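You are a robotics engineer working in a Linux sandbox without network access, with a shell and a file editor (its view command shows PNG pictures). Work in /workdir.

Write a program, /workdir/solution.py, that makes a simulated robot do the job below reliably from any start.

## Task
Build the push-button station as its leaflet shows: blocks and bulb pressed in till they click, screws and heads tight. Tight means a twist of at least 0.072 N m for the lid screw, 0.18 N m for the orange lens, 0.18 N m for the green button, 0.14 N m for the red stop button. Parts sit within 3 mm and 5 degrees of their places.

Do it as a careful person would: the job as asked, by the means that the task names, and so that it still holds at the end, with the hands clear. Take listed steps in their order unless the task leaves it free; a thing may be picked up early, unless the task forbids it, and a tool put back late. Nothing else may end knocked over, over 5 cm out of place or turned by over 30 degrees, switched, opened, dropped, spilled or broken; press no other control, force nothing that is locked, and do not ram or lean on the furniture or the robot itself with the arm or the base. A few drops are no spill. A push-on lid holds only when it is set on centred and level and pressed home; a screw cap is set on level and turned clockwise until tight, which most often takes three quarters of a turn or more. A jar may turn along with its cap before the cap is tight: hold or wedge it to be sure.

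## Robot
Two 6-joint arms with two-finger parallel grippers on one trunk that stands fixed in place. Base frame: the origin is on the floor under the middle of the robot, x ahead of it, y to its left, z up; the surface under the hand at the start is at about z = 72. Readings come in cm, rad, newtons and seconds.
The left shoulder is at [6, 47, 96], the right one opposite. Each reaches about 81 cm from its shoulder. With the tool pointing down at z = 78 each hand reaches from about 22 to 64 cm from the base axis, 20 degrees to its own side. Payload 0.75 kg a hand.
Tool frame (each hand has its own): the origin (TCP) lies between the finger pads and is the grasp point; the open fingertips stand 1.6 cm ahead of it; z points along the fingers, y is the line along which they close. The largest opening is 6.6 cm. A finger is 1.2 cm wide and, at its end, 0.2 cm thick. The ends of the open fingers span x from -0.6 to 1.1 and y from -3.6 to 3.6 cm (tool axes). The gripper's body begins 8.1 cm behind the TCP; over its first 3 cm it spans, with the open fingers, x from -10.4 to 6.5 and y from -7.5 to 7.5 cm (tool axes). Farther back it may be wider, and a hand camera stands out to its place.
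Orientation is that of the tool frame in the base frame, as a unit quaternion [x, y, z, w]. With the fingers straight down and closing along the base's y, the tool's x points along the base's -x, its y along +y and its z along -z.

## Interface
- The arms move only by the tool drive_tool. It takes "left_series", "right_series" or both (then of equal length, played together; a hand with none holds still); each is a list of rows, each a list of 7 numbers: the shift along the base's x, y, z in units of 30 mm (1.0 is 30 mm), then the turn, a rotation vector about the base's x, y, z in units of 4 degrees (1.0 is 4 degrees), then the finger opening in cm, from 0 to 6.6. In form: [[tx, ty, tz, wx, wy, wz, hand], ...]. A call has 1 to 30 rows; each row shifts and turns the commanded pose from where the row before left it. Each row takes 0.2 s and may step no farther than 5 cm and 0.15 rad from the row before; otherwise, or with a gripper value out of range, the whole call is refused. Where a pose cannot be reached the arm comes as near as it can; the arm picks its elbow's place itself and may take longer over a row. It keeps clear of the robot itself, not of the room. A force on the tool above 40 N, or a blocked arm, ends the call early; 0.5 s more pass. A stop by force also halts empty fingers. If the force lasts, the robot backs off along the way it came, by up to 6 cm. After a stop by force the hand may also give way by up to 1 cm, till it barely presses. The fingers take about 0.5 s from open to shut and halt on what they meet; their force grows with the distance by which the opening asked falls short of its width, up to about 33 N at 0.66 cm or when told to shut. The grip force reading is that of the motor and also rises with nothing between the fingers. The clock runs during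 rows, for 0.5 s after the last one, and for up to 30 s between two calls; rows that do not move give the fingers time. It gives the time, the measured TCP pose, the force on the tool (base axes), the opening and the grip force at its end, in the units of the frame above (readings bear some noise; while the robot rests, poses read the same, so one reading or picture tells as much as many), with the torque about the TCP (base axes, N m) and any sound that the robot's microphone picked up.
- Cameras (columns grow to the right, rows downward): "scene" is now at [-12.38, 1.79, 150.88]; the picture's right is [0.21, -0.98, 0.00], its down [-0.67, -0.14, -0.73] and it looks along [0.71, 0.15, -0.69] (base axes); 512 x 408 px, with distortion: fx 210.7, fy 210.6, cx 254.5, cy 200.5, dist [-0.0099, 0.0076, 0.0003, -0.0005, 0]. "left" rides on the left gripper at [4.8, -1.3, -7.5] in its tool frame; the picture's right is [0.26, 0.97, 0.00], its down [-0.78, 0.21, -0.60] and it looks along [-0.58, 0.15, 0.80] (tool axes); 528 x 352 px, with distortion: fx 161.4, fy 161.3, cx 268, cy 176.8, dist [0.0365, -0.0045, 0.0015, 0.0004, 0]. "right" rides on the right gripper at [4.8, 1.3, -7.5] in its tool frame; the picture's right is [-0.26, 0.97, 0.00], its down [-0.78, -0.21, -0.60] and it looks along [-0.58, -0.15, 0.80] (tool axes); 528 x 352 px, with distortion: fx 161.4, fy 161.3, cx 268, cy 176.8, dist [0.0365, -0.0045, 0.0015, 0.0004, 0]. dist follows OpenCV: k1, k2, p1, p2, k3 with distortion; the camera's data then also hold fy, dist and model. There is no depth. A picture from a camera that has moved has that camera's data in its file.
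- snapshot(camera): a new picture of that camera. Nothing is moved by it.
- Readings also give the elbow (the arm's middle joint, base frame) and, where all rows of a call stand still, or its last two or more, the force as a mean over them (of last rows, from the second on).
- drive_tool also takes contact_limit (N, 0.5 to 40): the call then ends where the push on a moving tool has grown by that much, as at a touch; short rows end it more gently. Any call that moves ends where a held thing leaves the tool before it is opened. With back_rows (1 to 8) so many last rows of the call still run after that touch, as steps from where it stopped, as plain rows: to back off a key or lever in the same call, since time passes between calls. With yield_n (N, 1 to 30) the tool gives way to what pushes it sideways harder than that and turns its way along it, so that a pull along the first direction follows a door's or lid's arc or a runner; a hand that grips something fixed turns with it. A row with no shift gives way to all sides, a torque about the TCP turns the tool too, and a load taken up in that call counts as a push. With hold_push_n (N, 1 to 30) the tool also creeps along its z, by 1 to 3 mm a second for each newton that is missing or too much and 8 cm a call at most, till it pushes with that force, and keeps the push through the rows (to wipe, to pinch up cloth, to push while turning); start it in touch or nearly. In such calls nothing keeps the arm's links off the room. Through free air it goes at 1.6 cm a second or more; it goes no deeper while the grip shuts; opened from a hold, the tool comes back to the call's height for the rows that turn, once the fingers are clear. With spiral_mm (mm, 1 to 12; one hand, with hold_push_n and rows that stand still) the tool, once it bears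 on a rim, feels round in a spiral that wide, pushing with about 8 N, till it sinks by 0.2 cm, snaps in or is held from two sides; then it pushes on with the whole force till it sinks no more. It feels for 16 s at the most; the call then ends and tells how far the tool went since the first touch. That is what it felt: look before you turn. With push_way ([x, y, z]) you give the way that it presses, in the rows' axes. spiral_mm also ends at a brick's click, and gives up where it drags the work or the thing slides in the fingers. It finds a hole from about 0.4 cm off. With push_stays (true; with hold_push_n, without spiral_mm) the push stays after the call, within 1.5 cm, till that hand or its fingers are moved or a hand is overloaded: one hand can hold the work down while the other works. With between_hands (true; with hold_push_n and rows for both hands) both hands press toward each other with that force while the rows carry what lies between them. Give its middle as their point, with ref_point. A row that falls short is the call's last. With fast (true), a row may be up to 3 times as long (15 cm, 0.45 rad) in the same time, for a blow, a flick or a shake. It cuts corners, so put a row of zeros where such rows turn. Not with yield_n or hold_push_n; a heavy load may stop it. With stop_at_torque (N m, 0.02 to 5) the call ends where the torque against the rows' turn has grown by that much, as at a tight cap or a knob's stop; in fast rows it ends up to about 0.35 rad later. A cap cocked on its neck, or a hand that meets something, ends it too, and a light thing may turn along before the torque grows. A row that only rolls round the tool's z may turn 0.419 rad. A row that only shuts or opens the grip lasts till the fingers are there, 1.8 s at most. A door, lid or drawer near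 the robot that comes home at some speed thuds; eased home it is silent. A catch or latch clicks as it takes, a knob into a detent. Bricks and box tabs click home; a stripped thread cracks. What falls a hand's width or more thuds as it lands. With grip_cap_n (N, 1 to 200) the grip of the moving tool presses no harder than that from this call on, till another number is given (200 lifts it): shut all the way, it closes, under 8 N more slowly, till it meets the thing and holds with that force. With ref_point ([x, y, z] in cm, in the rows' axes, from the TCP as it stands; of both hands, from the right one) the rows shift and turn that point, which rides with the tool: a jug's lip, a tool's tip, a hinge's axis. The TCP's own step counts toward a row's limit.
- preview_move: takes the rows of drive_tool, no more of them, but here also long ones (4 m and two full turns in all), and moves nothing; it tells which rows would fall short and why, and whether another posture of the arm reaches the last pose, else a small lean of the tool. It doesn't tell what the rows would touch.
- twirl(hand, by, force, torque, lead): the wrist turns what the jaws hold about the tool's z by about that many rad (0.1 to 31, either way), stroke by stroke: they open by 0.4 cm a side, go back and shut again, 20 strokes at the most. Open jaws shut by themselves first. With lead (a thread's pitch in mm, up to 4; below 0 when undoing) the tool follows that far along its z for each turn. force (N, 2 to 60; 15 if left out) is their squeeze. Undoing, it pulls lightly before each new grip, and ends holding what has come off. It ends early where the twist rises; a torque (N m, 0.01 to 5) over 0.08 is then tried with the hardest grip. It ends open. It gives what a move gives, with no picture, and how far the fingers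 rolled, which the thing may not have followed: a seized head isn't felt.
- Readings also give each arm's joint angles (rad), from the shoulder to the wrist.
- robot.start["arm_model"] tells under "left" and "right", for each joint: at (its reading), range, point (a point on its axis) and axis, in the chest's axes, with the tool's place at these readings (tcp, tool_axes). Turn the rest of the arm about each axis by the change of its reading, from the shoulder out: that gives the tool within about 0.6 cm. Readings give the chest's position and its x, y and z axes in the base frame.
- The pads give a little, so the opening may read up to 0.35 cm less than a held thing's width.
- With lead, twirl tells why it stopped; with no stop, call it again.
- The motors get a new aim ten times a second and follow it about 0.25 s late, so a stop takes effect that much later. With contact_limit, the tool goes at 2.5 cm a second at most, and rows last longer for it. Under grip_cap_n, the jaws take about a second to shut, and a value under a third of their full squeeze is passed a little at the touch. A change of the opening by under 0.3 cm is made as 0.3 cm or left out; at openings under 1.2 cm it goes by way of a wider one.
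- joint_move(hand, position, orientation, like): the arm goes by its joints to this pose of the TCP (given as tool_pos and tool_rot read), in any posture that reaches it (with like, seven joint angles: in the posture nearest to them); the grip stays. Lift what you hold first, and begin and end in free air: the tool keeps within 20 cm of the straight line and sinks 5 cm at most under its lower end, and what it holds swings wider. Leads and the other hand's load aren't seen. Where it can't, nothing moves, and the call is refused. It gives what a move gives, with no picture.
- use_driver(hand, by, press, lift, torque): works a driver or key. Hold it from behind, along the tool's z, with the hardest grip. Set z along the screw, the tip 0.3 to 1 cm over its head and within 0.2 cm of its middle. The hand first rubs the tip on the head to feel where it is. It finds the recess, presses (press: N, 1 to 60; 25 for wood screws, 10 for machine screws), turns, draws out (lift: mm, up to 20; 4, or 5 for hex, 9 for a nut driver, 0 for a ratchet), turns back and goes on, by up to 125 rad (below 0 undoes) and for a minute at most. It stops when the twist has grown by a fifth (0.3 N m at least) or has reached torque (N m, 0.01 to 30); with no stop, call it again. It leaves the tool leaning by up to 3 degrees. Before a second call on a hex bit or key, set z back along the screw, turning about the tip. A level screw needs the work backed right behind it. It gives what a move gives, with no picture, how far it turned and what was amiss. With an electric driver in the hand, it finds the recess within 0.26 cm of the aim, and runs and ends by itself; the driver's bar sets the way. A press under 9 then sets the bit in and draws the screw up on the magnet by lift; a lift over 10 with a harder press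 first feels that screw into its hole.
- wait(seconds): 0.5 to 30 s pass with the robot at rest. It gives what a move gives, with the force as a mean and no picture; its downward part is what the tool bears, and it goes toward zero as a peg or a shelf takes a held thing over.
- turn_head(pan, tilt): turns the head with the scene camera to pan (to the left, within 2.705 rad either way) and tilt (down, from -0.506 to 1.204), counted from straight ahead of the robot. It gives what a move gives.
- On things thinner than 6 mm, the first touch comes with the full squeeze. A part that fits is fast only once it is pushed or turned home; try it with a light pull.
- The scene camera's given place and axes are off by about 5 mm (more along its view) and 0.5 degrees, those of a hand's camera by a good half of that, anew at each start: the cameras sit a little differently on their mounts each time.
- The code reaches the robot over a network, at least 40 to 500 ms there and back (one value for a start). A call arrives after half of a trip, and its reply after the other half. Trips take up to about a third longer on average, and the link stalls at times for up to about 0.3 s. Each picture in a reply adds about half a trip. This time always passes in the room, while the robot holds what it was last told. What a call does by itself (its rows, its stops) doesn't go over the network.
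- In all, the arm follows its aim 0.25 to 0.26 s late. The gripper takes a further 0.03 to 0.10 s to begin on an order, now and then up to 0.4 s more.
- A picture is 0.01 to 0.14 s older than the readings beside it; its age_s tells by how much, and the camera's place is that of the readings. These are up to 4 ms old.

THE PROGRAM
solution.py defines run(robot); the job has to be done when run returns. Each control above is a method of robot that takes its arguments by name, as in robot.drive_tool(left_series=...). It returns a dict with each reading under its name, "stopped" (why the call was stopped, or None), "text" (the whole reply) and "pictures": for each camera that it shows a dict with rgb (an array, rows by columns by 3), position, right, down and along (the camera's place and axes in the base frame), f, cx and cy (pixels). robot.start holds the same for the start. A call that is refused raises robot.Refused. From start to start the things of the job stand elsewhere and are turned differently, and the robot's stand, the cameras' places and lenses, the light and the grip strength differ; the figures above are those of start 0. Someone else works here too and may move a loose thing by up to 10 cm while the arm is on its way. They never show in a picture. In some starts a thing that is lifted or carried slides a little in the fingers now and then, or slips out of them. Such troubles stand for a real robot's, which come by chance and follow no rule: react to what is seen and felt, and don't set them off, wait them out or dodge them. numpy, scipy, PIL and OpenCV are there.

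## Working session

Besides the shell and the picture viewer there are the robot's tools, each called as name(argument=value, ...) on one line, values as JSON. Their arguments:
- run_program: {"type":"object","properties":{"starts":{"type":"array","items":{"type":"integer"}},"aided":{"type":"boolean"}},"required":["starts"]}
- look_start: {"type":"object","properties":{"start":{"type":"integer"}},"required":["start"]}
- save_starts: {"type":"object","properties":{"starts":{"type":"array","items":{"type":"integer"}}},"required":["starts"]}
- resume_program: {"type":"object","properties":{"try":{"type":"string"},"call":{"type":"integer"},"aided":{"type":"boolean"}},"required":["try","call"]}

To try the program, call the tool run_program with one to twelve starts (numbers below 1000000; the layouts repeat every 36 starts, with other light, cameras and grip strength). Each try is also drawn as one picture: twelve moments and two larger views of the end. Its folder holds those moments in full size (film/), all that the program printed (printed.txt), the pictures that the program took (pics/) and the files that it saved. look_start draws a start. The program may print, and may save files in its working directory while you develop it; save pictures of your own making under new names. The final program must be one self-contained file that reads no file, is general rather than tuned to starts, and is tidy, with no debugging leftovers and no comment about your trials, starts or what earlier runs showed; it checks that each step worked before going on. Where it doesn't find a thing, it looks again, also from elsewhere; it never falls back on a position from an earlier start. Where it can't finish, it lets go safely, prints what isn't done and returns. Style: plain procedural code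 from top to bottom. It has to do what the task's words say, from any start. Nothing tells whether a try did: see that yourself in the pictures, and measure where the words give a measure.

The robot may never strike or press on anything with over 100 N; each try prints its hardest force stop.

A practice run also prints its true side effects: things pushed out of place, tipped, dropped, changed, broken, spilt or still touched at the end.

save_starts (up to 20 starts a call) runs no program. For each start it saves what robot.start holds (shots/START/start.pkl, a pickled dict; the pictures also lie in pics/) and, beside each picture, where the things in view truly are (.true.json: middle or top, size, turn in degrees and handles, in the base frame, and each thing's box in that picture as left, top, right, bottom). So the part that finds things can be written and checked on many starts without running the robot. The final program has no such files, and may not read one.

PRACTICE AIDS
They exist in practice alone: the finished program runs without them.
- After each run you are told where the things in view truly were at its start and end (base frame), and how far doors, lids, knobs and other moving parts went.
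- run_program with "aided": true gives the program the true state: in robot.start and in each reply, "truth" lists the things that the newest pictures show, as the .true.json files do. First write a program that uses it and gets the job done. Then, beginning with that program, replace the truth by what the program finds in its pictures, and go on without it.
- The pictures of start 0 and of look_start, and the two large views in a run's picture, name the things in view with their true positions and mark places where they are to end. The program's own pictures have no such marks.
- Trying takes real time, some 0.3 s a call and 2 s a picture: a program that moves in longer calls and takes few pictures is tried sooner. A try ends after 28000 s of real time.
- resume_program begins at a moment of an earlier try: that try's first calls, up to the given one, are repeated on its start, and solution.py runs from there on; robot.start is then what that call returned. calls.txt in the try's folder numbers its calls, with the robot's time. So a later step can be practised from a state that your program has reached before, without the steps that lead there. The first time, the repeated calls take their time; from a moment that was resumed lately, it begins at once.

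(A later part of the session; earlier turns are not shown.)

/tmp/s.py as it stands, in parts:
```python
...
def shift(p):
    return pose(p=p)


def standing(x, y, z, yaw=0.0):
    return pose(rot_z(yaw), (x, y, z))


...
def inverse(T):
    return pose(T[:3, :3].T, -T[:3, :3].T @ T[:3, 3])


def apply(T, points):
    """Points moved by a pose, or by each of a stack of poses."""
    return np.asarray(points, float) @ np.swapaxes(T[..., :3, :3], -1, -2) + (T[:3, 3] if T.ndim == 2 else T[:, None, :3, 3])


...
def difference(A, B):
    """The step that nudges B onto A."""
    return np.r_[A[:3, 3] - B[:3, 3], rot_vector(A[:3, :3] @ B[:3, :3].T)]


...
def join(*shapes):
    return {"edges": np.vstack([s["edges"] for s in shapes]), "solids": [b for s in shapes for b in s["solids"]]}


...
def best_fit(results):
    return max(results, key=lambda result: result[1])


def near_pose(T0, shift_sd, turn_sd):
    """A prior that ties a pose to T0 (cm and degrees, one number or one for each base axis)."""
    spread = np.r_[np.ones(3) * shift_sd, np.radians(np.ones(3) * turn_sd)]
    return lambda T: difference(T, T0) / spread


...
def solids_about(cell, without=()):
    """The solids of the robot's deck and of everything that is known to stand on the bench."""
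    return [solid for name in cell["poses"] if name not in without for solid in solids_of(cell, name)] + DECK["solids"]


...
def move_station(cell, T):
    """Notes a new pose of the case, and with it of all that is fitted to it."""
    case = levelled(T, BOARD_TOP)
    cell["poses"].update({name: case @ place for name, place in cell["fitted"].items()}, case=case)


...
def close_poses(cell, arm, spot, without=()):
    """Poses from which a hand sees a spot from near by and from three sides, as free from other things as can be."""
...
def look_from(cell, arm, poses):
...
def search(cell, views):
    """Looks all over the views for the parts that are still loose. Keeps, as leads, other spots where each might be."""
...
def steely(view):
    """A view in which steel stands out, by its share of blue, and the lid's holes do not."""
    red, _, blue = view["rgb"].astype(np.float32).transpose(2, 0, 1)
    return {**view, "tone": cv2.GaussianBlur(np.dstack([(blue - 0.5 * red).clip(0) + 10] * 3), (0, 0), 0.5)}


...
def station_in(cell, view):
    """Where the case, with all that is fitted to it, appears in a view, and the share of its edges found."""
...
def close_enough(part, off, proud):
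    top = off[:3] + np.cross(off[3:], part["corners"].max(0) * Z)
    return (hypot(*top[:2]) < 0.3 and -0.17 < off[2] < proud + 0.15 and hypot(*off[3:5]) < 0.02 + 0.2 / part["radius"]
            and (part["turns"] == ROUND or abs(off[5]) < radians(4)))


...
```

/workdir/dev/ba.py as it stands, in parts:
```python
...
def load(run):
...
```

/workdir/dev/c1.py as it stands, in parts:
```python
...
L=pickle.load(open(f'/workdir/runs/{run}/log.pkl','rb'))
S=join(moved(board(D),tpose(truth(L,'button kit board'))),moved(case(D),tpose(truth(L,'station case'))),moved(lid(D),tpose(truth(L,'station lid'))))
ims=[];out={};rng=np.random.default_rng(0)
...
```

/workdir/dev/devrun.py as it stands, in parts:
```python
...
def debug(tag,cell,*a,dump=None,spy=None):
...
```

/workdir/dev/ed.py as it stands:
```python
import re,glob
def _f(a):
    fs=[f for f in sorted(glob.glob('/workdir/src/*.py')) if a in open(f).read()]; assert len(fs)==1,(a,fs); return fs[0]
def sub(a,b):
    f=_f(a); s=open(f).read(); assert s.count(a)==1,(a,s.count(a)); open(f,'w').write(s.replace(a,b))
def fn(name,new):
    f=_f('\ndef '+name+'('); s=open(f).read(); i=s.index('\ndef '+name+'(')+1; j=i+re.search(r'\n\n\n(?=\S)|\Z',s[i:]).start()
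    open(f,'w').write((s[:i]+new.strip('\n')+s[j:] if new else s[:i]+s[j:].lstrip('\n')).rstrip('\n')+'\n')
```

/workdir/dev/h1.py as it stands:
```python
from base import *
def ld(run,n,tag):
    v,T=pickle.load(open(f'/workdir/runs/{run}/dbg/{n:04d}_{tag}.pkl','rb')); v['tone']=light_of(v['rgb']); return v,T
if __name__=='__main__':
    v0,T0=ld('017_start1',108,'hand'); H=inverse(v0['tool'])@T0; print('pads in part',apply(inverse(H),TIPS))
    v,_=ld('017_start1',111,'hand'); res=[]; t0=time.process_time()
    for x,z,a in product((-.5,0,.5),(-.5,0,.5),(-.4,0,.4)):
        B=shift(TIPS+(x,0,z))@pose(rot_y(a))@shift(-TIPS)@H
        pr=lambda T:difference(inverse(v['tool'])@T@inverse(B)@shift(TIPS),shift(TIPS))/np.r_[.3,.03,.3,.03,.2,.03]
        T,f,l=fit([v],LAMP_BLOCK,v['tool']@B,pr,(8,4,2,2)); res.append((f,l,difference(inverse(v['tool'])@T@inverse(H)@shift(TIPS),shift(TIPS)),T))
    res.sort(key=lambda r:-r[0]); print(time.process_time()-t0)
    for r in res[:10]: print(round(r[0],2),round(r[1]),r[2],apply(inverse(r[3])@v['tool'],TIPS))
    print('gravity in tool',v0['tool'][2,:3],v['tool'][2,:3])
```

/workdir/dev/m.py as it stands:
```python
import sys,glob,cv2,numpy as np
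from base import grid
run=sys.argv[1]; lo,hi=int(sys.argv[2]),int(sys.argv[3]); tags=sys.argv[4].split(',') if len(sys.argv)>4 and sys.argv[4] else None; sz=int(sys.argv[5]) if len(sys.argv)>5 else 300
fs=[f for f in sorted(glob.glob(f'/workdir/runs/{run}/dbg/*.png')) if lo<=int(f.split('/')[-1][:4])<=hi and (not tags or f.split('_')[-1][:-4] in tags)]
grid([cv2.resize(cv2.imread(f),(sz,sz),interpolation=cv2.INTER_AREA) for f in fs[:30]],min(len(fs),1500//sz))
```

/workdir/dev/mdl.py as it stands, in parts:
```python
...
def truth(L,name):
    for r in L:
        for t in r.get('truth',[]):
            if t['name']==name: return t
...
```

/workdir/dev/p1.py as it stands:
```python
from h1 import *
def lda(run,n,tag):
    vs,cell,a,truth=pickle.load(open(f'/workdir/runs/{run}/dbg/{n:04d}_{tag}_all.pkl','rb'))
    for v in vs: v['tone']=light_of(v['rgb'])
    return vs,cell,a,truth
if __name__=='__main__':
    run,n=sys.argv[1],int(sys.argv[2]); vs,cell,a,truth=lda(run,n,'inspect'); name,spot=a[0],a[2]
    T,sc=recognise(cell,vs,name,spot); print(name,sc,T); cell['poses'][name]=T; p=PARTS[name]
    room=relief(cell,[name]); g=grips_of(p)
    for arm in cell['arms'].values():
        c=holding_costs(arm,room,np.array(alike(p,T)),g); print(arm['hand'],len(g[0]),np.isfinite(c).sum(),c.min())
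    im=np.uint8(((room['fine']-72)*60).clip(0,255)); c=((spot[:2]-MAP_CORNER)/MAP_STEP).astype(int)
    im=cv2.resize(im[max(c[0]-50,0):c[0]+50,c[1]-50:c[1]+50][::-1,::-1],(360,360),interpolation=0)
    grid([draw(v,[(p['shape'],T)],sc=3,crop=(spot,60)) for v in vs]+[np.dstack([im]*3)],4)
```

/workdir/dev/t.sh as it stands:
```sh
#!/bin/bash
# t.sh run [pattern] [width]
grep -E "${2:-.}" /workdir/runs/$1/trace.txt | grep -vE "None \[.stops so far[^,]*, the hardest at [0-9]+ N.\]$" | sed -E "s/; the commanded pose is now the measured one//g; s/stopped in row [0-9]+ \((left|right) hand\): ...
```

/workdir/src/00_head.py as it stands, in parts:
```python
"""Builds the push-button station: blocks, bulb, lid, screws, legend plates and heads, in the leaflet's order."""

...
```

View /workdir/v/a.png

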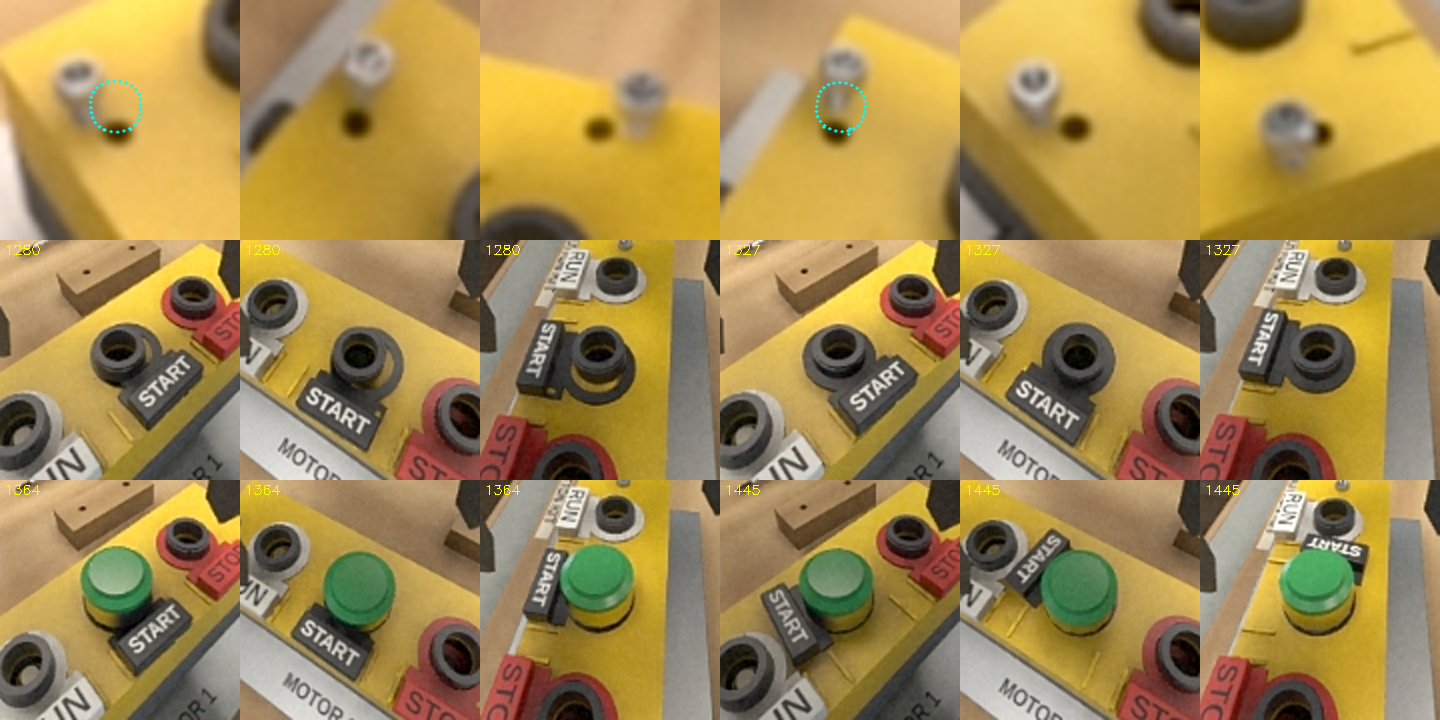

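```bash
cd /workdir && dev/t.sh 048_start55 "station|slid |check" 150 | awk -F'[][ ]' '$2>600 && $2<753' | sed -E 's/ [0-9]+s\]/]/'; sed -n '720,742p' runs/048_start55/calls.txt | cut -c1-150 | tail -8; echo;  dev/t.sh 048_start58 "CHECKPOINT|PLAN|aligned|lower|felt|settled|check " 150 | sed -n '/CHECKPOINT fit the black/,/CHECKPOINT screw the green/p' | sed -E 's/ [0-9]+s\]/]/'; cd dev; python m.py 048_start55 695 715 hand,station 370
```

```text
[602] station .801 [-.003 .013 .051 .002 -.002 -.001]
[627] station .756 [-.253 -.02 .042 .002 -.004 -.003]
[627] slid [-.089 .076 .042 .002 -.004 .003] [.005 .017 . . . .]
[645] station .675 [-.046 -.034 .04 .004 -. .004]
[648] station .718 [.01 -.02 .04 .003 .001 -.001]
[677] station .791 [-.001 .075 .034 -.002 .006 -.004]
[677] station .808 [-.006 .035 .058 -.001 .007 .]
[677] station .743 [.109 .078 .052 -. -.002 -.008]
[677] check right screw .515 [.072 .032 .18 .016 -.028 .016]
[695] station .768 [.035 .034 .012 -.005 . .001]
[699] station .865 [.006 -.043 .006 -.006 .004 -.003]
[711] station .787 [.015 -.014 .004 -.005 -. .003]
[714] station .891 [-.02 -.012 .015 -.005 .001 -.001]
[745] station .849 [-.043 .076 .047 .002 .003 .001]
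[745] station .824 [.03 .05 .033 -.001 .003 .002]
[745] station .736 [.049 .14 .004 .007 -.001 -.003]
[745] check left screw .181 [.27 .275 .609 -.016 .01 .012]
[752] station .802 [.082 .008 -.001 .001 .001 -.001]
[752] station .844 [.014 -. .004 .002 .006 -.002]
[752] station .732 [-.026 .036 -.022 .003 .005 -.002]
[752] check left screw .418 [.502 .232 .601 -.02 .058 .016]
735 1236.7 s drive_tool
736 1237.5 s drive_tool
737 1238.5 s drive_tool
738 1240.4 s drive_tool
739 1242.1 s drive_tool
740 1245.1 s drive_tool
741 1245.3 s snapshot
742 1248.6 s drive_tool

[1060] CHECKPOINT fit the black plate cpu 61 real 1923
[1067] PLAN black plate left False 3.06 [-.006 .008 -1.] [-. -. -1.]
[1096] PLAN black plate right True 3.06 [.121 .115 -.986] [.174 .006 -.985]
[1113] aligned black plate 0 [.006 .006 1.184 .002 -.001 .007]
[1117] lower .504 [-.009 -.005 .476 .002 -.002 .007] [.3 .3 1.1]
[1120] settled black plate [-. . .287 . -. .] [-.2 . 4.3]
[1129] check black plate .631 [.004 .041 .009 .036 .015 .021]
[1129] CHECKPOINT fit the white plate cpu 65 real 2023
[1136] PLAN white plate left False 3.06 [.048 -.336 -.941] [-. -. -1.]
[1170] PLAN white plate right True 3.06 [.045 .166 -.985] [.174 .006 -.985]
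[1187] aligned white plate 0 [-.03 -.027 1.18 .003 -.002 .012]
[1190] lower .345 [-.018 .004 .635 .003 -.002 .012] [-.5 -.2 .6]
[1194] settled white plate [-.016 -.014 .066 -.003 -.012 .01] [.4 -.2 2.1]
[1203] check white plate .86 [-.021 .039 .048 .012 -.01 .001]
[1203] CHECKPOINT fit the red plate cpu 68 real 2139
[1210] PLAN red plate left False 3.06 [-.001 .001 -1.] [-. -. -1.]
[1239] PLAN red plate right True 3.06 [.124 .124 -.984] [.174 .006 -.985]
[1257] aligned red plate 0 [.008 .006 1.1 .002 -.002 .008]
[1260] lower .395 [.048 .038 .585 .001 -.002 .008] [-.2 1.3 .6]
[1265] settled red plate [-.135 -.049 .168 .033 .022 .035] [-2.3 -.7 6.4]
[1274] check red plate .767 [-.048 -.003 .039 .008 .01 .006]
[1274] CHECKPOINT screw the green button on tight cpu 72 real 2248
```

View /workdir/v/a.png

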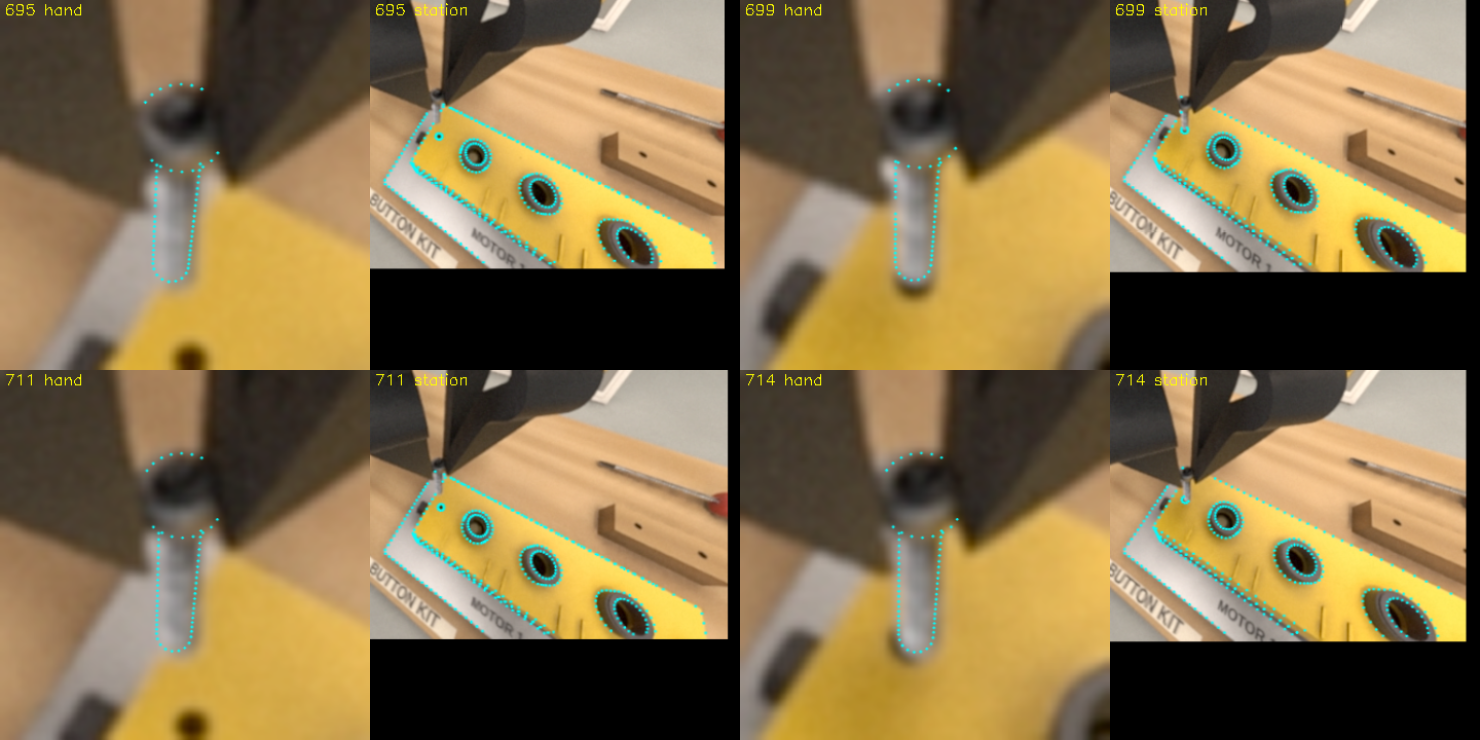

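```bash
cd /workdir && for r in runs/048_*; do echo "== ${r#runs/048_}"; dev/t.sh ${r#runs/} " point |seton|turned (right|left) screw .108|confirm" 150 | sed -E 's/^\[[0-9]+ [0-9]+s\] //' | awk '/^point/{printf "%s %s %s %s | ", $2,$3,$4,$5} /^seton/{printf "%s %s %s | ", $2,$3,$4} /^turned/{printf "%s %s", $2,$5; if($5=="inf") printf "\n"} /^confirm/{print " conf",$5}'; done; grep -h "\] slid " runs/048_*/trace.txt | tr -d '[]' | awk '{a=($10^2+$11^2)^.5; if(a>m)m=a; b=($4^2+$5^2)^.5; if(b>n)n=b; c=($9^2)^.5; if(c>o)o=c} END{print "max board move",m,"max off",n,"max yaw",o}'
```

```text
== start12
.616 [-.013 .331 -.132 | [-.062 .021 -.402] |  conf .103
.647 [-.087 .18 -.167 | [-.068 . -.292] |  conf .097
== start2
.572 [.052 .107 -.247 | [.027 -.028 -.369] |  conf .149
.631 [-.211 .201 -.215 | [.099 -.077 -.014] | .615 [-.266 .332 -.195 | [-.022 -.027 -.006] |  conf .145
== start37
.649 [.032 .298 -.089 | [.004 -.065 -.337] |  conf .101
.717 [-.244 -.001 -.153 | [-.032 -.017 -.388] |  conf .147
== start45
.577 [-.044 .175 -.191 | [-.182 -.115 -.455] |  conf .15
.663 [-.115 .344 -.226 | [-.122 -.135 -.144] |  conf .116
== start52
.549 [-.129 -.075 -.05 | [-.031 -.206 -.321] |  conf .116
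.673 [-.188 .203 .082 | [-.081 .059 -.016] |  conf .105
== start54
.564 [.163 -.168 -.222 | [.11 .118 -.158] | .564 [-.005 .08 -.072 | [-.071 -.14 -.319] |  conf .149
.658 [-.096 -.07 -.162 | [-.104 -.103 -.279] |  conf .097
== start55
== start57
.625 [-.053 .156 -.137 | [-.065 .055 -.351] |  conf .111
.704 [-.048 -.068 -.189 | [-.011 -.163 -.278] |  conf .096
== start58
.588 [.08 .24 -.168 | [-.017 -.074 -.392] |  conf .122
.643 [-.282 .286 -.1 | [-.011 -.085 -.096] | .606 [-.302 .168 -.172 | [-.092 -.151 -.211] |  conf .133
== start59
.572 [-.022 .167 -.082 | [-.035 -.035 -.365] |  conf .114
.639 [-.131 .005 -.176 | [-.065 -.073 -.263] |  conf .108
== start60
.572 [-.026 .048 -.152 | [-.058 -.168 -.436] |  conf .122
.715 [-.215 .284 -.133 | [-.06 -.011 -.057] |  conf .129
== start68
.569 [-.076 .037 -.137 | [.027 -.059 -.323] |  conf .116
.718 [-.064 -.074 -.171 | [.053 -.138 -.426] |  conf .097
max board move 0.324031 max off 0.969665 max yaw 0.064
```

```bash
cd /workdir && dev/t.sh 048_start59 "SETBACK|CHECKPOINT|PLAN|grip |aligned|lower|felt|settled|check " 130 | sed -n '/CHECKPOINT fit the white plate/,/CHECKPOINT fit the red/p' | sed -E 's/ [0-9]+s\]/]/' | awk 'NR<14 || /SETBACK|PLAN|settled|check/' | head -40; for s in 52 68; do echo; dev/t.sh 048_start$s "SETBACK|CHECKPOINT|PLAN|aligned|lower|felt|settled|check |press|heard" 130 | sed -n '/CHECKPOINT fit the bulb/,/CHECKPOINT fit the lid/p' | sed -E 's/ [0-9]+s\]/]/' | grep -vE "press (12|20|28)"; done
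```

```text
[996] CHECKPOINT fit the white plate cpu 54 real 2168
[1003] PLAN white plate left True 3.06 [.132 .115 -.984] [.174 .002 -.985]
[1014] grip 3.0 3.06 [.048 .208 -.147 .021 -.04 -.016]
[1032] aligned white plate 0 [.103 .063 1.115 -.003 -.037 -.021]
[1035] lower .366 [-.007 .029 .614 -.004 -.037 -.021] [.3 .1 2.8]
[1038] settled white plate [.008 -.036 .559 -.047 -.099 -.032] [-2.3 1.6 8.7]
[1050] aligned white plate 1 [-.039 -.023 1.478 -.001 -.036 -.028]
[1055] lower .473 [.029 .013 .507 -. -.035 -.026] [-.8 .4 .9]
[1058] settled white plate [.051 -.008 .408 .003 -.068 -.013] [-2.1 .5 8.5]
[1071] aligned white plate 2 [.019 -.029 1.225 -.003 -.035 -.026]
[1076] lower .469 [.001 .062 .511 -.003 -.035 -.023] [.5 -.1 1.4]
[1079] settled white plate [.038 -.021 .483 -.028 -.073 -.033] [-2. 1.6 4.9]
[1093] aligned white plate 3 [.055 .005 1.123 -.005 -.033 -.02]
[1099] settled white plate [-.001 -.026 .402 -.018 -.058 -.027] [-1.4 1.8 7.4]
[1114] settled white plate [-.011 .054 .519 -.022 -.066 -.036] [.2 -1.7 5.5]
[1132] settled white plate [-.051 -.025 .523 -.03 -.078 -.032] [.1 . 5.4]
[1149] settled white plate [.002 -.027 .468 -.037 -.082 -.031] [-1.6 3.2 5.1]
[1172] settled white plate [.002 .057 .524 -.007 -.077 -.017] [-1.3 -1.5 7.]
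[1191] settled white plate [-.006 -.032 .403 -.012 -.054 -.022] [-1.2 2. 10.1]
[1207] settled white plate [.019 .026 .446 .032 .007 -.024] [-1.1 3.8 5.3]
[1208] SETBACK the white plate did not go in
[1229] PLAN white plate left True 3.06 [.118 -.128 -.985] [-.173 -.008 -.985]
[1260] settled white plate [.028 .067 .533 .001 -.103 -.031] [.4 -1.9 6.4]
[1284] settled white plate [-.025 -.036 .527 -.016 -.081 .] [1. 1.5 5.7]
[1374] settled white plate [.015 .063 .561 -.007 -.052 -.017] [-3.4 4.8 5.1]
[1397] settled white plate [.005 .058 .617 -.02 -.067 -.024] [. 1.8 6.3]
[1414] settled white plate [.044 -.036 .601 -.021 -.046 -.012] [1. .2 6.8]
[1436] settled white plate [.083 .024 .59 -.016 -.039 -.019] [-1.3 3.6 5.]
[1437] SETBACK the white plate did not go in
[1517] PLAN white plate right True 3.06 [.008 .171 -.985] [.173 .013 -.985]
[1544] settled white plate [.016 .086 .154 .022 .005 .013] [-.9 .5 5.]
[1553] check white plate .807 [-.001 .06 .053 .012 -.004 -.004]

[283] CHECKPOINT fit the bulb cpu 33 real 485
[289] PLAN bulb left True 1.18 [-.32 .386 -.865] [-.229 -.835 -.5]
[305] aligned bulb 0 [.036 -.017 1.293 -. -.005 -.007]
[308] lower .073 [.091 -.03 .777 -.006 -.007 -.009] [-4.9 4.6 6.3]
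[309] felt [.067 .318 .471 -.029 -.014 .001] [-.35 -.01 4.63]
[313] settled bulb [.062 .398 .547 -.023 -.007 -.001] [-4.3 3.2 2.5]
[314] press 8 [45.704 4.954 76.864] [-3.2 3.3 9.8]
[316] press 16 [45.679 4.963 76.732] [-2.5 1.7 17.7]
[318] press 24 [45.694 4.953 76.567] [-2.2 .8 22.1]
[320] press 32 [45.678 4.964 76.165] [.3 -.6 28.]
[321] press 36 [45.687 4.957 76.159] [-2.4 1.3 32.]
[322] SETBACK the bulb did not click
[342] PLAN bulb left True 1.18 [-.433 .254 -.865] [.222 -.837 -.5]
[363] aligned bulb 0 [.052 -.033 1.031 -.001 -.003 -.005]
[365] lower -.029 [.146 -.116 .879 -.011 -.008 -.005] [-3.8 3.7 6.3]
[366] felt [-.084 .116 .513 -.046 -.023 -.002] [-.41 -.65 4.69]
[370] settled bulb [-.029 .038 .538 -.054 -.025 -.] [-1.4 .3 5.5]
[371] press 8 [44.872 5.608 76.86] [1.1 -3.7 12.9]
[373] press 16 [44.864 5.607 76.707] [1.5 -2.3 20.4]
[375] press 24 [44.801 5.716 76.293] [2.6 -5.3 23.2]
[376] ['heard: snap']
[388] check bulb .697 [-.004 -.028 .111 -.083 -.046 .009]
[388] CHECKPOINT fit the lid cpu 39 real 756

[281] CHECKPOINT fit the bulb cpu 30 real 436
[287] PLAN bulb left True 1.18 [-.433 -.251 -.866] [-.223 -.837 -.5]
[305] aligned bulb 0 [.037 -.005 1.02 .001 .006 .001]
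[307] lower -.057 [.033 -.031 .907 -.006 .001 -.002] [-3.4 3.7 6.2]
[308] felt [.046 -.07 .564 -.01 -.001 .005] [-.85 1.74 4.83]
[312] settled bulb [.044 .018 .484 .069 -.015 .002] [-4.5 5.9 7.9]
[313] press 8 [46.038 9.618 76.813] [-6.3 5.9 17.7]
[315] press 16 [45.97 9.538 76.39] [-3.4 2.8 19.6]
[317] press 24 [45.958 9.519 76.072] [-3.7 3.1 23.6]
[319] press 32 [45.951 9.536 76.064] [-2.8 3.2 33.2]
[320] SETBACK the bulb did not click
[340] PLAN bulb left True 1.18 [.553 .33 -.765] [.199 -.74 -.643]
[358] aligned bulb 0 [.001 -.035 1.018 -.006 -.003 -.004]
[361] lower .155 [.046 -.131 .695 -.016 -.006 -.007] [-5. 4.8 6.3]
[362] felt [-.008 -.009 .395 -.023 -.005 -.024] [-.73 -.15 4.93]
[366] settled bulb [.035 .004 .529 -.017 -.01 -.026] [-2.7 .3 7.9]
[367] press 8 [45.227 10.414 76.883] [-2.2 -2.7 15.6]
[369] press 16 [45.177 10.453 76.61] [-.4 -4.8 18.3]
[370] ['heard: snap']
[381] check bulb .7 [.005 -.011 .069 -.075 -.033 -.028]
[381] CHECKPOINT fit the lid cpu 36 real 652
```

```bash
cd /workdir && python - <<'EOF'
import glob,re,collections
res=collections.defaultdict(list)
for f in sorted(glob.glob('runs/04[0-9]*/trace.txt')):
    cur=None;z=[]
    for l in open(f):
        m=re.search(r'\] settled (.*?) \[',l)
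        if m: cur=m.group(1); z=[]; sn=False
        if 'heard: snap' in l: sn=True
        m=re.search(r'\] press (\d+) \[(.*?)\]',l)
        if m:
            z.append(float(m.group(2).split()[2]))
            if sn: res[cur.split()[-1]].append(f'{m.group(1)}/{z[0]-z[-1]:.1f}' if cur=='bulb' else m.group(1))
        if 'did not click' in l: res[cur.split()[-1]].append(f'NO/{z[0]-z[-1]:.1f}')
for k,v in res.items(): print(k,' '.join(v) if k=='bulb' else collections.Counter(v))
EOF
grep -h "check .* plate" runs/04[1-9]*/trace.txt | tr -d '[]' | awk '{t=($10^2+$11^2)^.5; printf "%.2f/%.2f\n",t,$9}' | sort -r | head -40 | tr '\n' ' '; grep -h "check .* plate" runs/04[1-9]*/trace.txt | wc -l
```

```text
block Counter({'20': 55, '16': 32, '24': 17, '28': 2, '32': 2, '12': 2, 'NO/0.3': 1, 'NO/0.0': 1, '8': 1})
bulb 16/0.4 16/0.5 12/0.4 32/0.5 16/0.4 24/0.6 16/0.5 16/0.5 8/0.0 16/0.4 NO/0.8 16/0.5 24/0.5 24/0.6 24/0.5 20/0.4 24/0.6 12/0.5 24/0.6 16/0.4 16/0.5 20/0.5 16/0.4 16/0.5 24/0.6 16/0.4 20/0.6 20/0.4 NO/0.7 28/0.6 20/0.5 20/0.5 16/0.5 20/0.5 28/0.8 16/0.5 NO/0.7 20/0.5
0.61/-1.37 0.28/0.53 0.27/0.50 0.17/-0.06 0.16/-0.29 0.09/-0.05 0.08/0.14 0.07/0.11 0.07/0.10 0.07/0.09 0.07/-0.13 0.06/0.18 0.06/0.17 0.06/0.17 0.06/0.17 0.06/0.15 0.06/-0.12 0.06/-0.08 0.06/-0.02 0.05/0.15 0.05/0.03 0.05/0.03 0.05/0.01 0.05/0.01 0.05/0.01 0.05/0.01 0.05/0.01 0.05/0.01 0.05/-0.10 0.05/-0.07 0.05/-0.02 0.05/-0.01 0.04/0.12 0.04/0.12 0.04/0.12 0.04/0.12 0.04/0.11 0.04/0.02 0.04/0.02 0.04/0.02 188
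```

```bash
cd /workdir/dev && cat > q1.py <<'EOF'
from p1 import *
import re
rows=[]
for f in sorted(glob.glob('/workdir/runs/04[0-9]*/trace.txt')):
    run=f.split('/')[-2]
    for l in open(f):
        m=re.match(r'\[(\d+) \d+s\] check (\w+ plate) ',l)
        if not m: continue
        n=int(m.group(1))
        try: vs,cell,a,truth=pickle.load(open(f'/workdir/runs/{run}/dbg/{n:04d}_check_all.pkl','rb'))
        except Exception as e: continue
        name,found,off=a; t=truth.get(name.replace('plate','legend plate')); lid=truth.get('station lid')
        if not t: continue
        head=list(HEADS)[PLATES.index(name)] in cell['fitted']; yaw=(t['yaw']-lid['yaw']+180)%360-180
        rows.append((run,n,name,head,found,off,t['centre'][2],yaw))
        if hypot(*off[3:5])>.045 or t['centre'][2]!=79.7 or abs(yaw)>3: print(run,n,name[:5],'H' if head else '-',round(found,2),off.round(2),t['centre'][2],yaw)
pickle.dump(rows,open('/tmp/plates.pkl','wb')); print(len(rows))
EOF
python q1.py
```

```text
040_start19 1219 red p - 0.8 [-0.01  0.05  0.13  0.06  0.01 -0.03] 79.8 -1.0
040_start5 1327 red p - 0.79 [ 0.    0.04  0.12  0.07  0.   -0.03] 79.8 -1.0
041_start0 1140 black - 0.61 [0.   0.04 0.01 0.05 0.01 0.02] 79.7 1.0
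041_start16 1108 black - 0.62 [-0.03 -0.    0.03  0.04  0.02  0.02] 79.7 1.0
041_start16 1231 black - 0.62 [-0.02 -0.    0.01  0.04  0.01  0.02] 79.7 1.0
041_start16 1444 red p - 0.55 [ 0.02 -0.02 -0.06  0.02 -0.17  0.02] 79.9 -22.0
041_start16 1451 red p - 0.47 [-0.04 -0.01  0.14  0.07  0.02 -0.04] 79.9 -22.0
041_start2 1236 black - 0.6 [-0.    0.   -0.01  0.04  0.02 -0.01] 79.7 -1.0
041_start25 1119 black - 0.55 [0.03 0.02 0.01 0.05 0.01 0.02] 79.7 1.0
041_start30 1114 black - 0.62 [-0.01 -0.02  0.11 -0.01  0.01  0.03] 79.8 2.0
041_start30 1240 black - 0.62 [-0.01 -0.    0.08 -0.01  0.    0.03] 79.8 2.0
041_start33 1037 black - 0.58 [ 0.01 -0.04  0.13 -0.    0.01  0.03] 79.8 1.0
041_start33 1162 black - 0.58 [ 0.01 -0.02  0.1  -0.01  0.    0.03] 79.8 1.0
042_start16 1601 red p H 0.62 [ 0.01 -0.06 -0.05  0.04  0.08 -1.13] 79.8 -64.0
046_start46 1277 black H 0.6 [ 0.05  0.05  0.15  0.02 -0.06 -0.  ] 79.7 0.0
046_start46 1387 white H 0.74 [-0.02 -0.    0.17  0.01 -0.06 -0.01] 79.7 0.0
046_start46 1393 red p - 0.8 [ 0.01 -0.04  0.11  0.06  0.04 -0.8 ] 79.9 -46.0
046_start46 1400 red p - 0.72 [ 0.02 -0.04  0.1   0.06  0.04 -0.8 ] 79.9 -46.0
048_start12 1413 black H 0.57 [-0.06 -0.01 -0.13  0.01  0.07  0.03] 79.7 1.0
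048_start2 1373 black H 0.53 [-0.09 -0.06 -0.08  0.01  0.05 -0.03] 79.7 -2.0
048_start37 1250 black - 0.57 [-0.01 -0.    0.01  0.04  0.02  0.02] 79.7 1.0
048_start37 1572 black H 0.54 [-0.09 -0.    0.53  0.07 -0.27  0.02] 79.7 1.0
048_start45 1292 black H 0.59 [-0.07  0.   -0.12  0.03  0.05 -0.02] 79.7 -1.0
048_start45 1405 white H 0.75 [ 0.04  0.02  0.17  0.02 -0.06 -0.  ] 79.7 0.0
048_start45 1522 red p H 0.63 [-0.   -0.03 -0.1  -0.02  0.04 -0.  ] 79.7 1.0
048_start52 1300 black - 0.61 [0.03 0.01 0.01 0.05 0.01 0.03] 79.7 2.0
048_start52 1524 white H 0.75 [ 0.04 -0.01  0.15  0.01 -0.05 -0.03] 79.7 -2.0
048_start54 1513 black H 0.54 [-0.06 -0.01 -0.07  0.03  0.04  0.01] 79.7 1.0
048_start57 1093 black - 0.56 [-0.67 -0.13 -1.37 -0.02  0.61 -0.01] 79.7 -1.0
048_start57 1341 black H 0.55 [ 0.01 -0.07 -0.02  0.06  0.02 -0.03] 79.7 -1.0
048_start57 1457 white H 0.76 [ 0.05 -0.01  0.17  0.   -0.06  0.  ] 79.7 0.0
048_start58 1327 black - 0.64 [ 0.    0.04  0.09  0.07  0.01 -0.02] 79.8 -1.0
048_start58 1445 black H 0.6 [ 0.09 -0.08 -0.29 -0.01 -0.16 -0.01] 79.7 -98.0
048_start58 1560 white H 0.74 [ 0.01 -0.01  0.18  0.01 -0.06  0.01] 79.7 1.0
048_start59 1633 black - 0.56 [ 0.05 -0.03  0.01  0.05  0.01  0.03] 79.7 1.0
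048_start68 1390 black - 0.54 [-0.05 -0.02 -0.02  0.04  0.03  0.02] 79.7 1.0
048_start68 1559 black H 0.49 [-0.09 -0.07  0.5   0.08 -0.25  0.01] 79.7 1.0
200
```

```bash
cd /workdir && grep -H "INJECTED" runs/*/trace.txt | sed -E 's/runs.//; s/.trace.txt:/ /' | cut -c1-90; grep -B2 -H "left the tool" runs/0[34]*/trace.txt | grep SETBACK | cut -c1-40 | tr '\n' ' '; du -sh runs; df -h . | tail -1
```

```text
036_start11 [455 823s] INJECTED screwdriver [ 46.345 -16.266  75.085]
036_start21 [355 657s] INJECTED left screw [ 39.401 -18.873  78.221]
036_start3 [453 769s] INJECTED right screw [ 45.004 -14.497  78.594]
runs/035_start22/trace.txt:[594 1043s] S runs/036_start21/trace.txt:[504 949s] SE runs/036_start31/trace.txt:[84 163s] SET runs/036_start31/trace.txt:[1693 3027s]  runs/040_start26/trace.txt:[149 286s] SE runs/041_start35/trace.txt:[162 307s] SE runs/046_start44/trace.txt:[183 374s] SE runs/048_start37/trace.txt:[453 932s] SE 19G	runs
/dev/vda        252G   20G   62G  25% /
```

```bash
cd /workdir/dev && python - <<'EOF'
from ed import *
fn('measure_fit','''
def fit_near_place(cell, views, name, place):
    """The pose, at or about its place in the station, that best fits a part; and the share of its edges found."""
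    shape, others, T = PARTS[name]["shape"], solids_about(cell, [name]), cell["poses"]["case"] @ place
    starts = [(start, 0.3, 4) for start in (T, shift(0.3 * Z) @ T, shift(0.6 * Z) @ T, cell["poses"].get(name, T))]
    if name in PLATES:
        starts += [(T @ standing(0, 0, 0.05, yaw), 0.05, (1.5, 1.5, 4)) for yaw in np.radians(range(0, 360, 10))]
    if name in SCREWS:
        views = views + [steely(view) for view in views]
        starts += [(shift(aside) @ T, 0.2, 3) for aside in product((-0.8, -0.4, 0, 0.4, 0.8), (-0.8, -0.4, 0, 0.4, 0.8), [0.7])]
    fits = [fit(views, shape, start, near_pose(start, *spread), (reach, 3, 2, 2), others)
            for start, *spread in starts for reach in (3, 6)]
    usual = np.median([length for _, _, length in fits])
    return best_fit([(T, found * min(length / (usual + 1), 1) ** 0.5) for T, found, length in fits])


def measure_fit(cell, arm, name, place):
    """How far a part sits from its place, as seen from three sides; None if it is not seen there."""
    spot = apply(cell["poses"]["case"] @ place, PARTS[name]["corners"].max(0) * Z)
    views = look_from(cell, arm, close_poses(cell, arm, spot, [name]))
    sightings = [station_in(cell, view) for view in views]
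    move_station(cell, best_fit(sightings)[0])
    case = cell["poses"]["case"]
    for view, (seen, _) in zip(views, sightings):
        view["camera"] = case @ inverse(seen) @ view["camera"]
    T, found = fit_near_place(cell, views, name, place)
    debug("check", cell, views[0], PARTS[name]["shape"], T, name, found, difference(inverse(case) @ T, place), dump=views)
    cell["poses"][name] = T
    return difference(inverse(case) @ T, place) if found > (0.3 if name in SNAPS + SCREWS else 0.42) else None
''')
EOF
cat > q2.py <<'EOF'
from p1 import *
import multiprocessing as mp
rows=pickle.load(open('/tmp/plates.pkl','rb'))
def one(r):
    run,n,name,head,found,off,z,yaw=r; vs,cell,a,truth=lda(run,n,'check'); place=shift(PARTS[name]['place']); cell['poses'].pop(name)
    T,f=fit_near_place(cell,vs,name,place); return (*r,f,difference(inverse(cell['poses']['case'])@T,place))
if __name__=='__main__':
    res=mp.Pool(2).map(one,rows); pickle.dump(res,open('/tmp/plates2.pkl','wb'))
    for run,n,name,head,found,off,z,yaw,f,o in res:
        h=o[2]+1.53*o[3]+2.3*o[4]
        if z!=79.7 or abs(yaw)>3 or abs(np.degrees(o[5])-yaw)>2.5 or (not head and (h>.14 or not close_enough(PARTS[name],o,.1))): print(run,n,name[:5],'H' if head else '-',round(f,2),o.round(2),round(h,2),z,yaw)
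EOF
time python q2.py
```

```text
040_start19 1219 red p - 0.8 [-0.01  0.05  0.13  0.06  0.01 -0.03] 0.24 79.8 -1.0
040_start5 1327 red p - 0.79 [ 0.    0.04  0.11  0.06  0.   -0.03] 0.21 79.8 -1.0
041_start16 1444 red p - 0.76 [-0.01 -0.03  0.11  0.04  0.03 -0.39] 0.24 79.9 -22.0
041_start16 1451 red p - 0.81 [-0.01 -0.03  0.12  0.07  0.01 -0.38] 0.26 79.9 -22.0
041_start30 1114 black - 0.62 [-0.01 -0.02  0.11 -0.01  0.01  0.03] 0.11 79.8 2.0
041_start30 1240 black - 0.62 [-0.01 -0.    0.08 -0.01  0.    0.03] 0.08 79.8 2.0
041_start33 1037 black - 0.58 [ 0.01 -0.04  0.13 -0.    0.01  0.03] 0.14 79.8 1.0
041_start33 1162 black - 0.58 [ 0.01 -0.02  0.09 -0.01  0.    0.02] 0.09 79.8 1.0
042_start16 1601 red p H 0.61 [ 0.02 -0.08  0.    0.03  0.05 -1.13] 0.18 79.8 -64.0
046_start46 1393 red p - 0.8 [ 0.01 -0.03  0.1   0.05  0.04 -0.8 ] 0.27 79.9 -46.0
046_start46 1400 red p - 0.72 [ 0.02 -0.04  0.1   0.06  0.04 -0.81] 0.28 79.9 -46.0
048_start58 1280 black - 0.43 [-0.18 -0.21  0.32 -0.08  0.07 -0.  ] 0.36 79.7 2.0
048_start58 1287 black - 0.64 [ 0.   -0.34 -0.05 -0.04  0.02  0.03] -0.07 79.7 2.0
048_start58 1327 black - 0.64 [ 0.    0.04  0.09  0.07  0.01 -0.02] 0.23 79.8 -1.0
048_start58 1445 black H 0.63 [ 0.04 -0.03 -0.05  0.02  0.04 -1.71] 0.09 79.7 -98.0
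048_start68 1559 black H 0.48 [-0.13 -0.   -0.02 -0.02 -0.08 -0.03] -0.24 79.7 1.0
real	4m21.668s
user	8m34.481s
sys	0m0.421s
```

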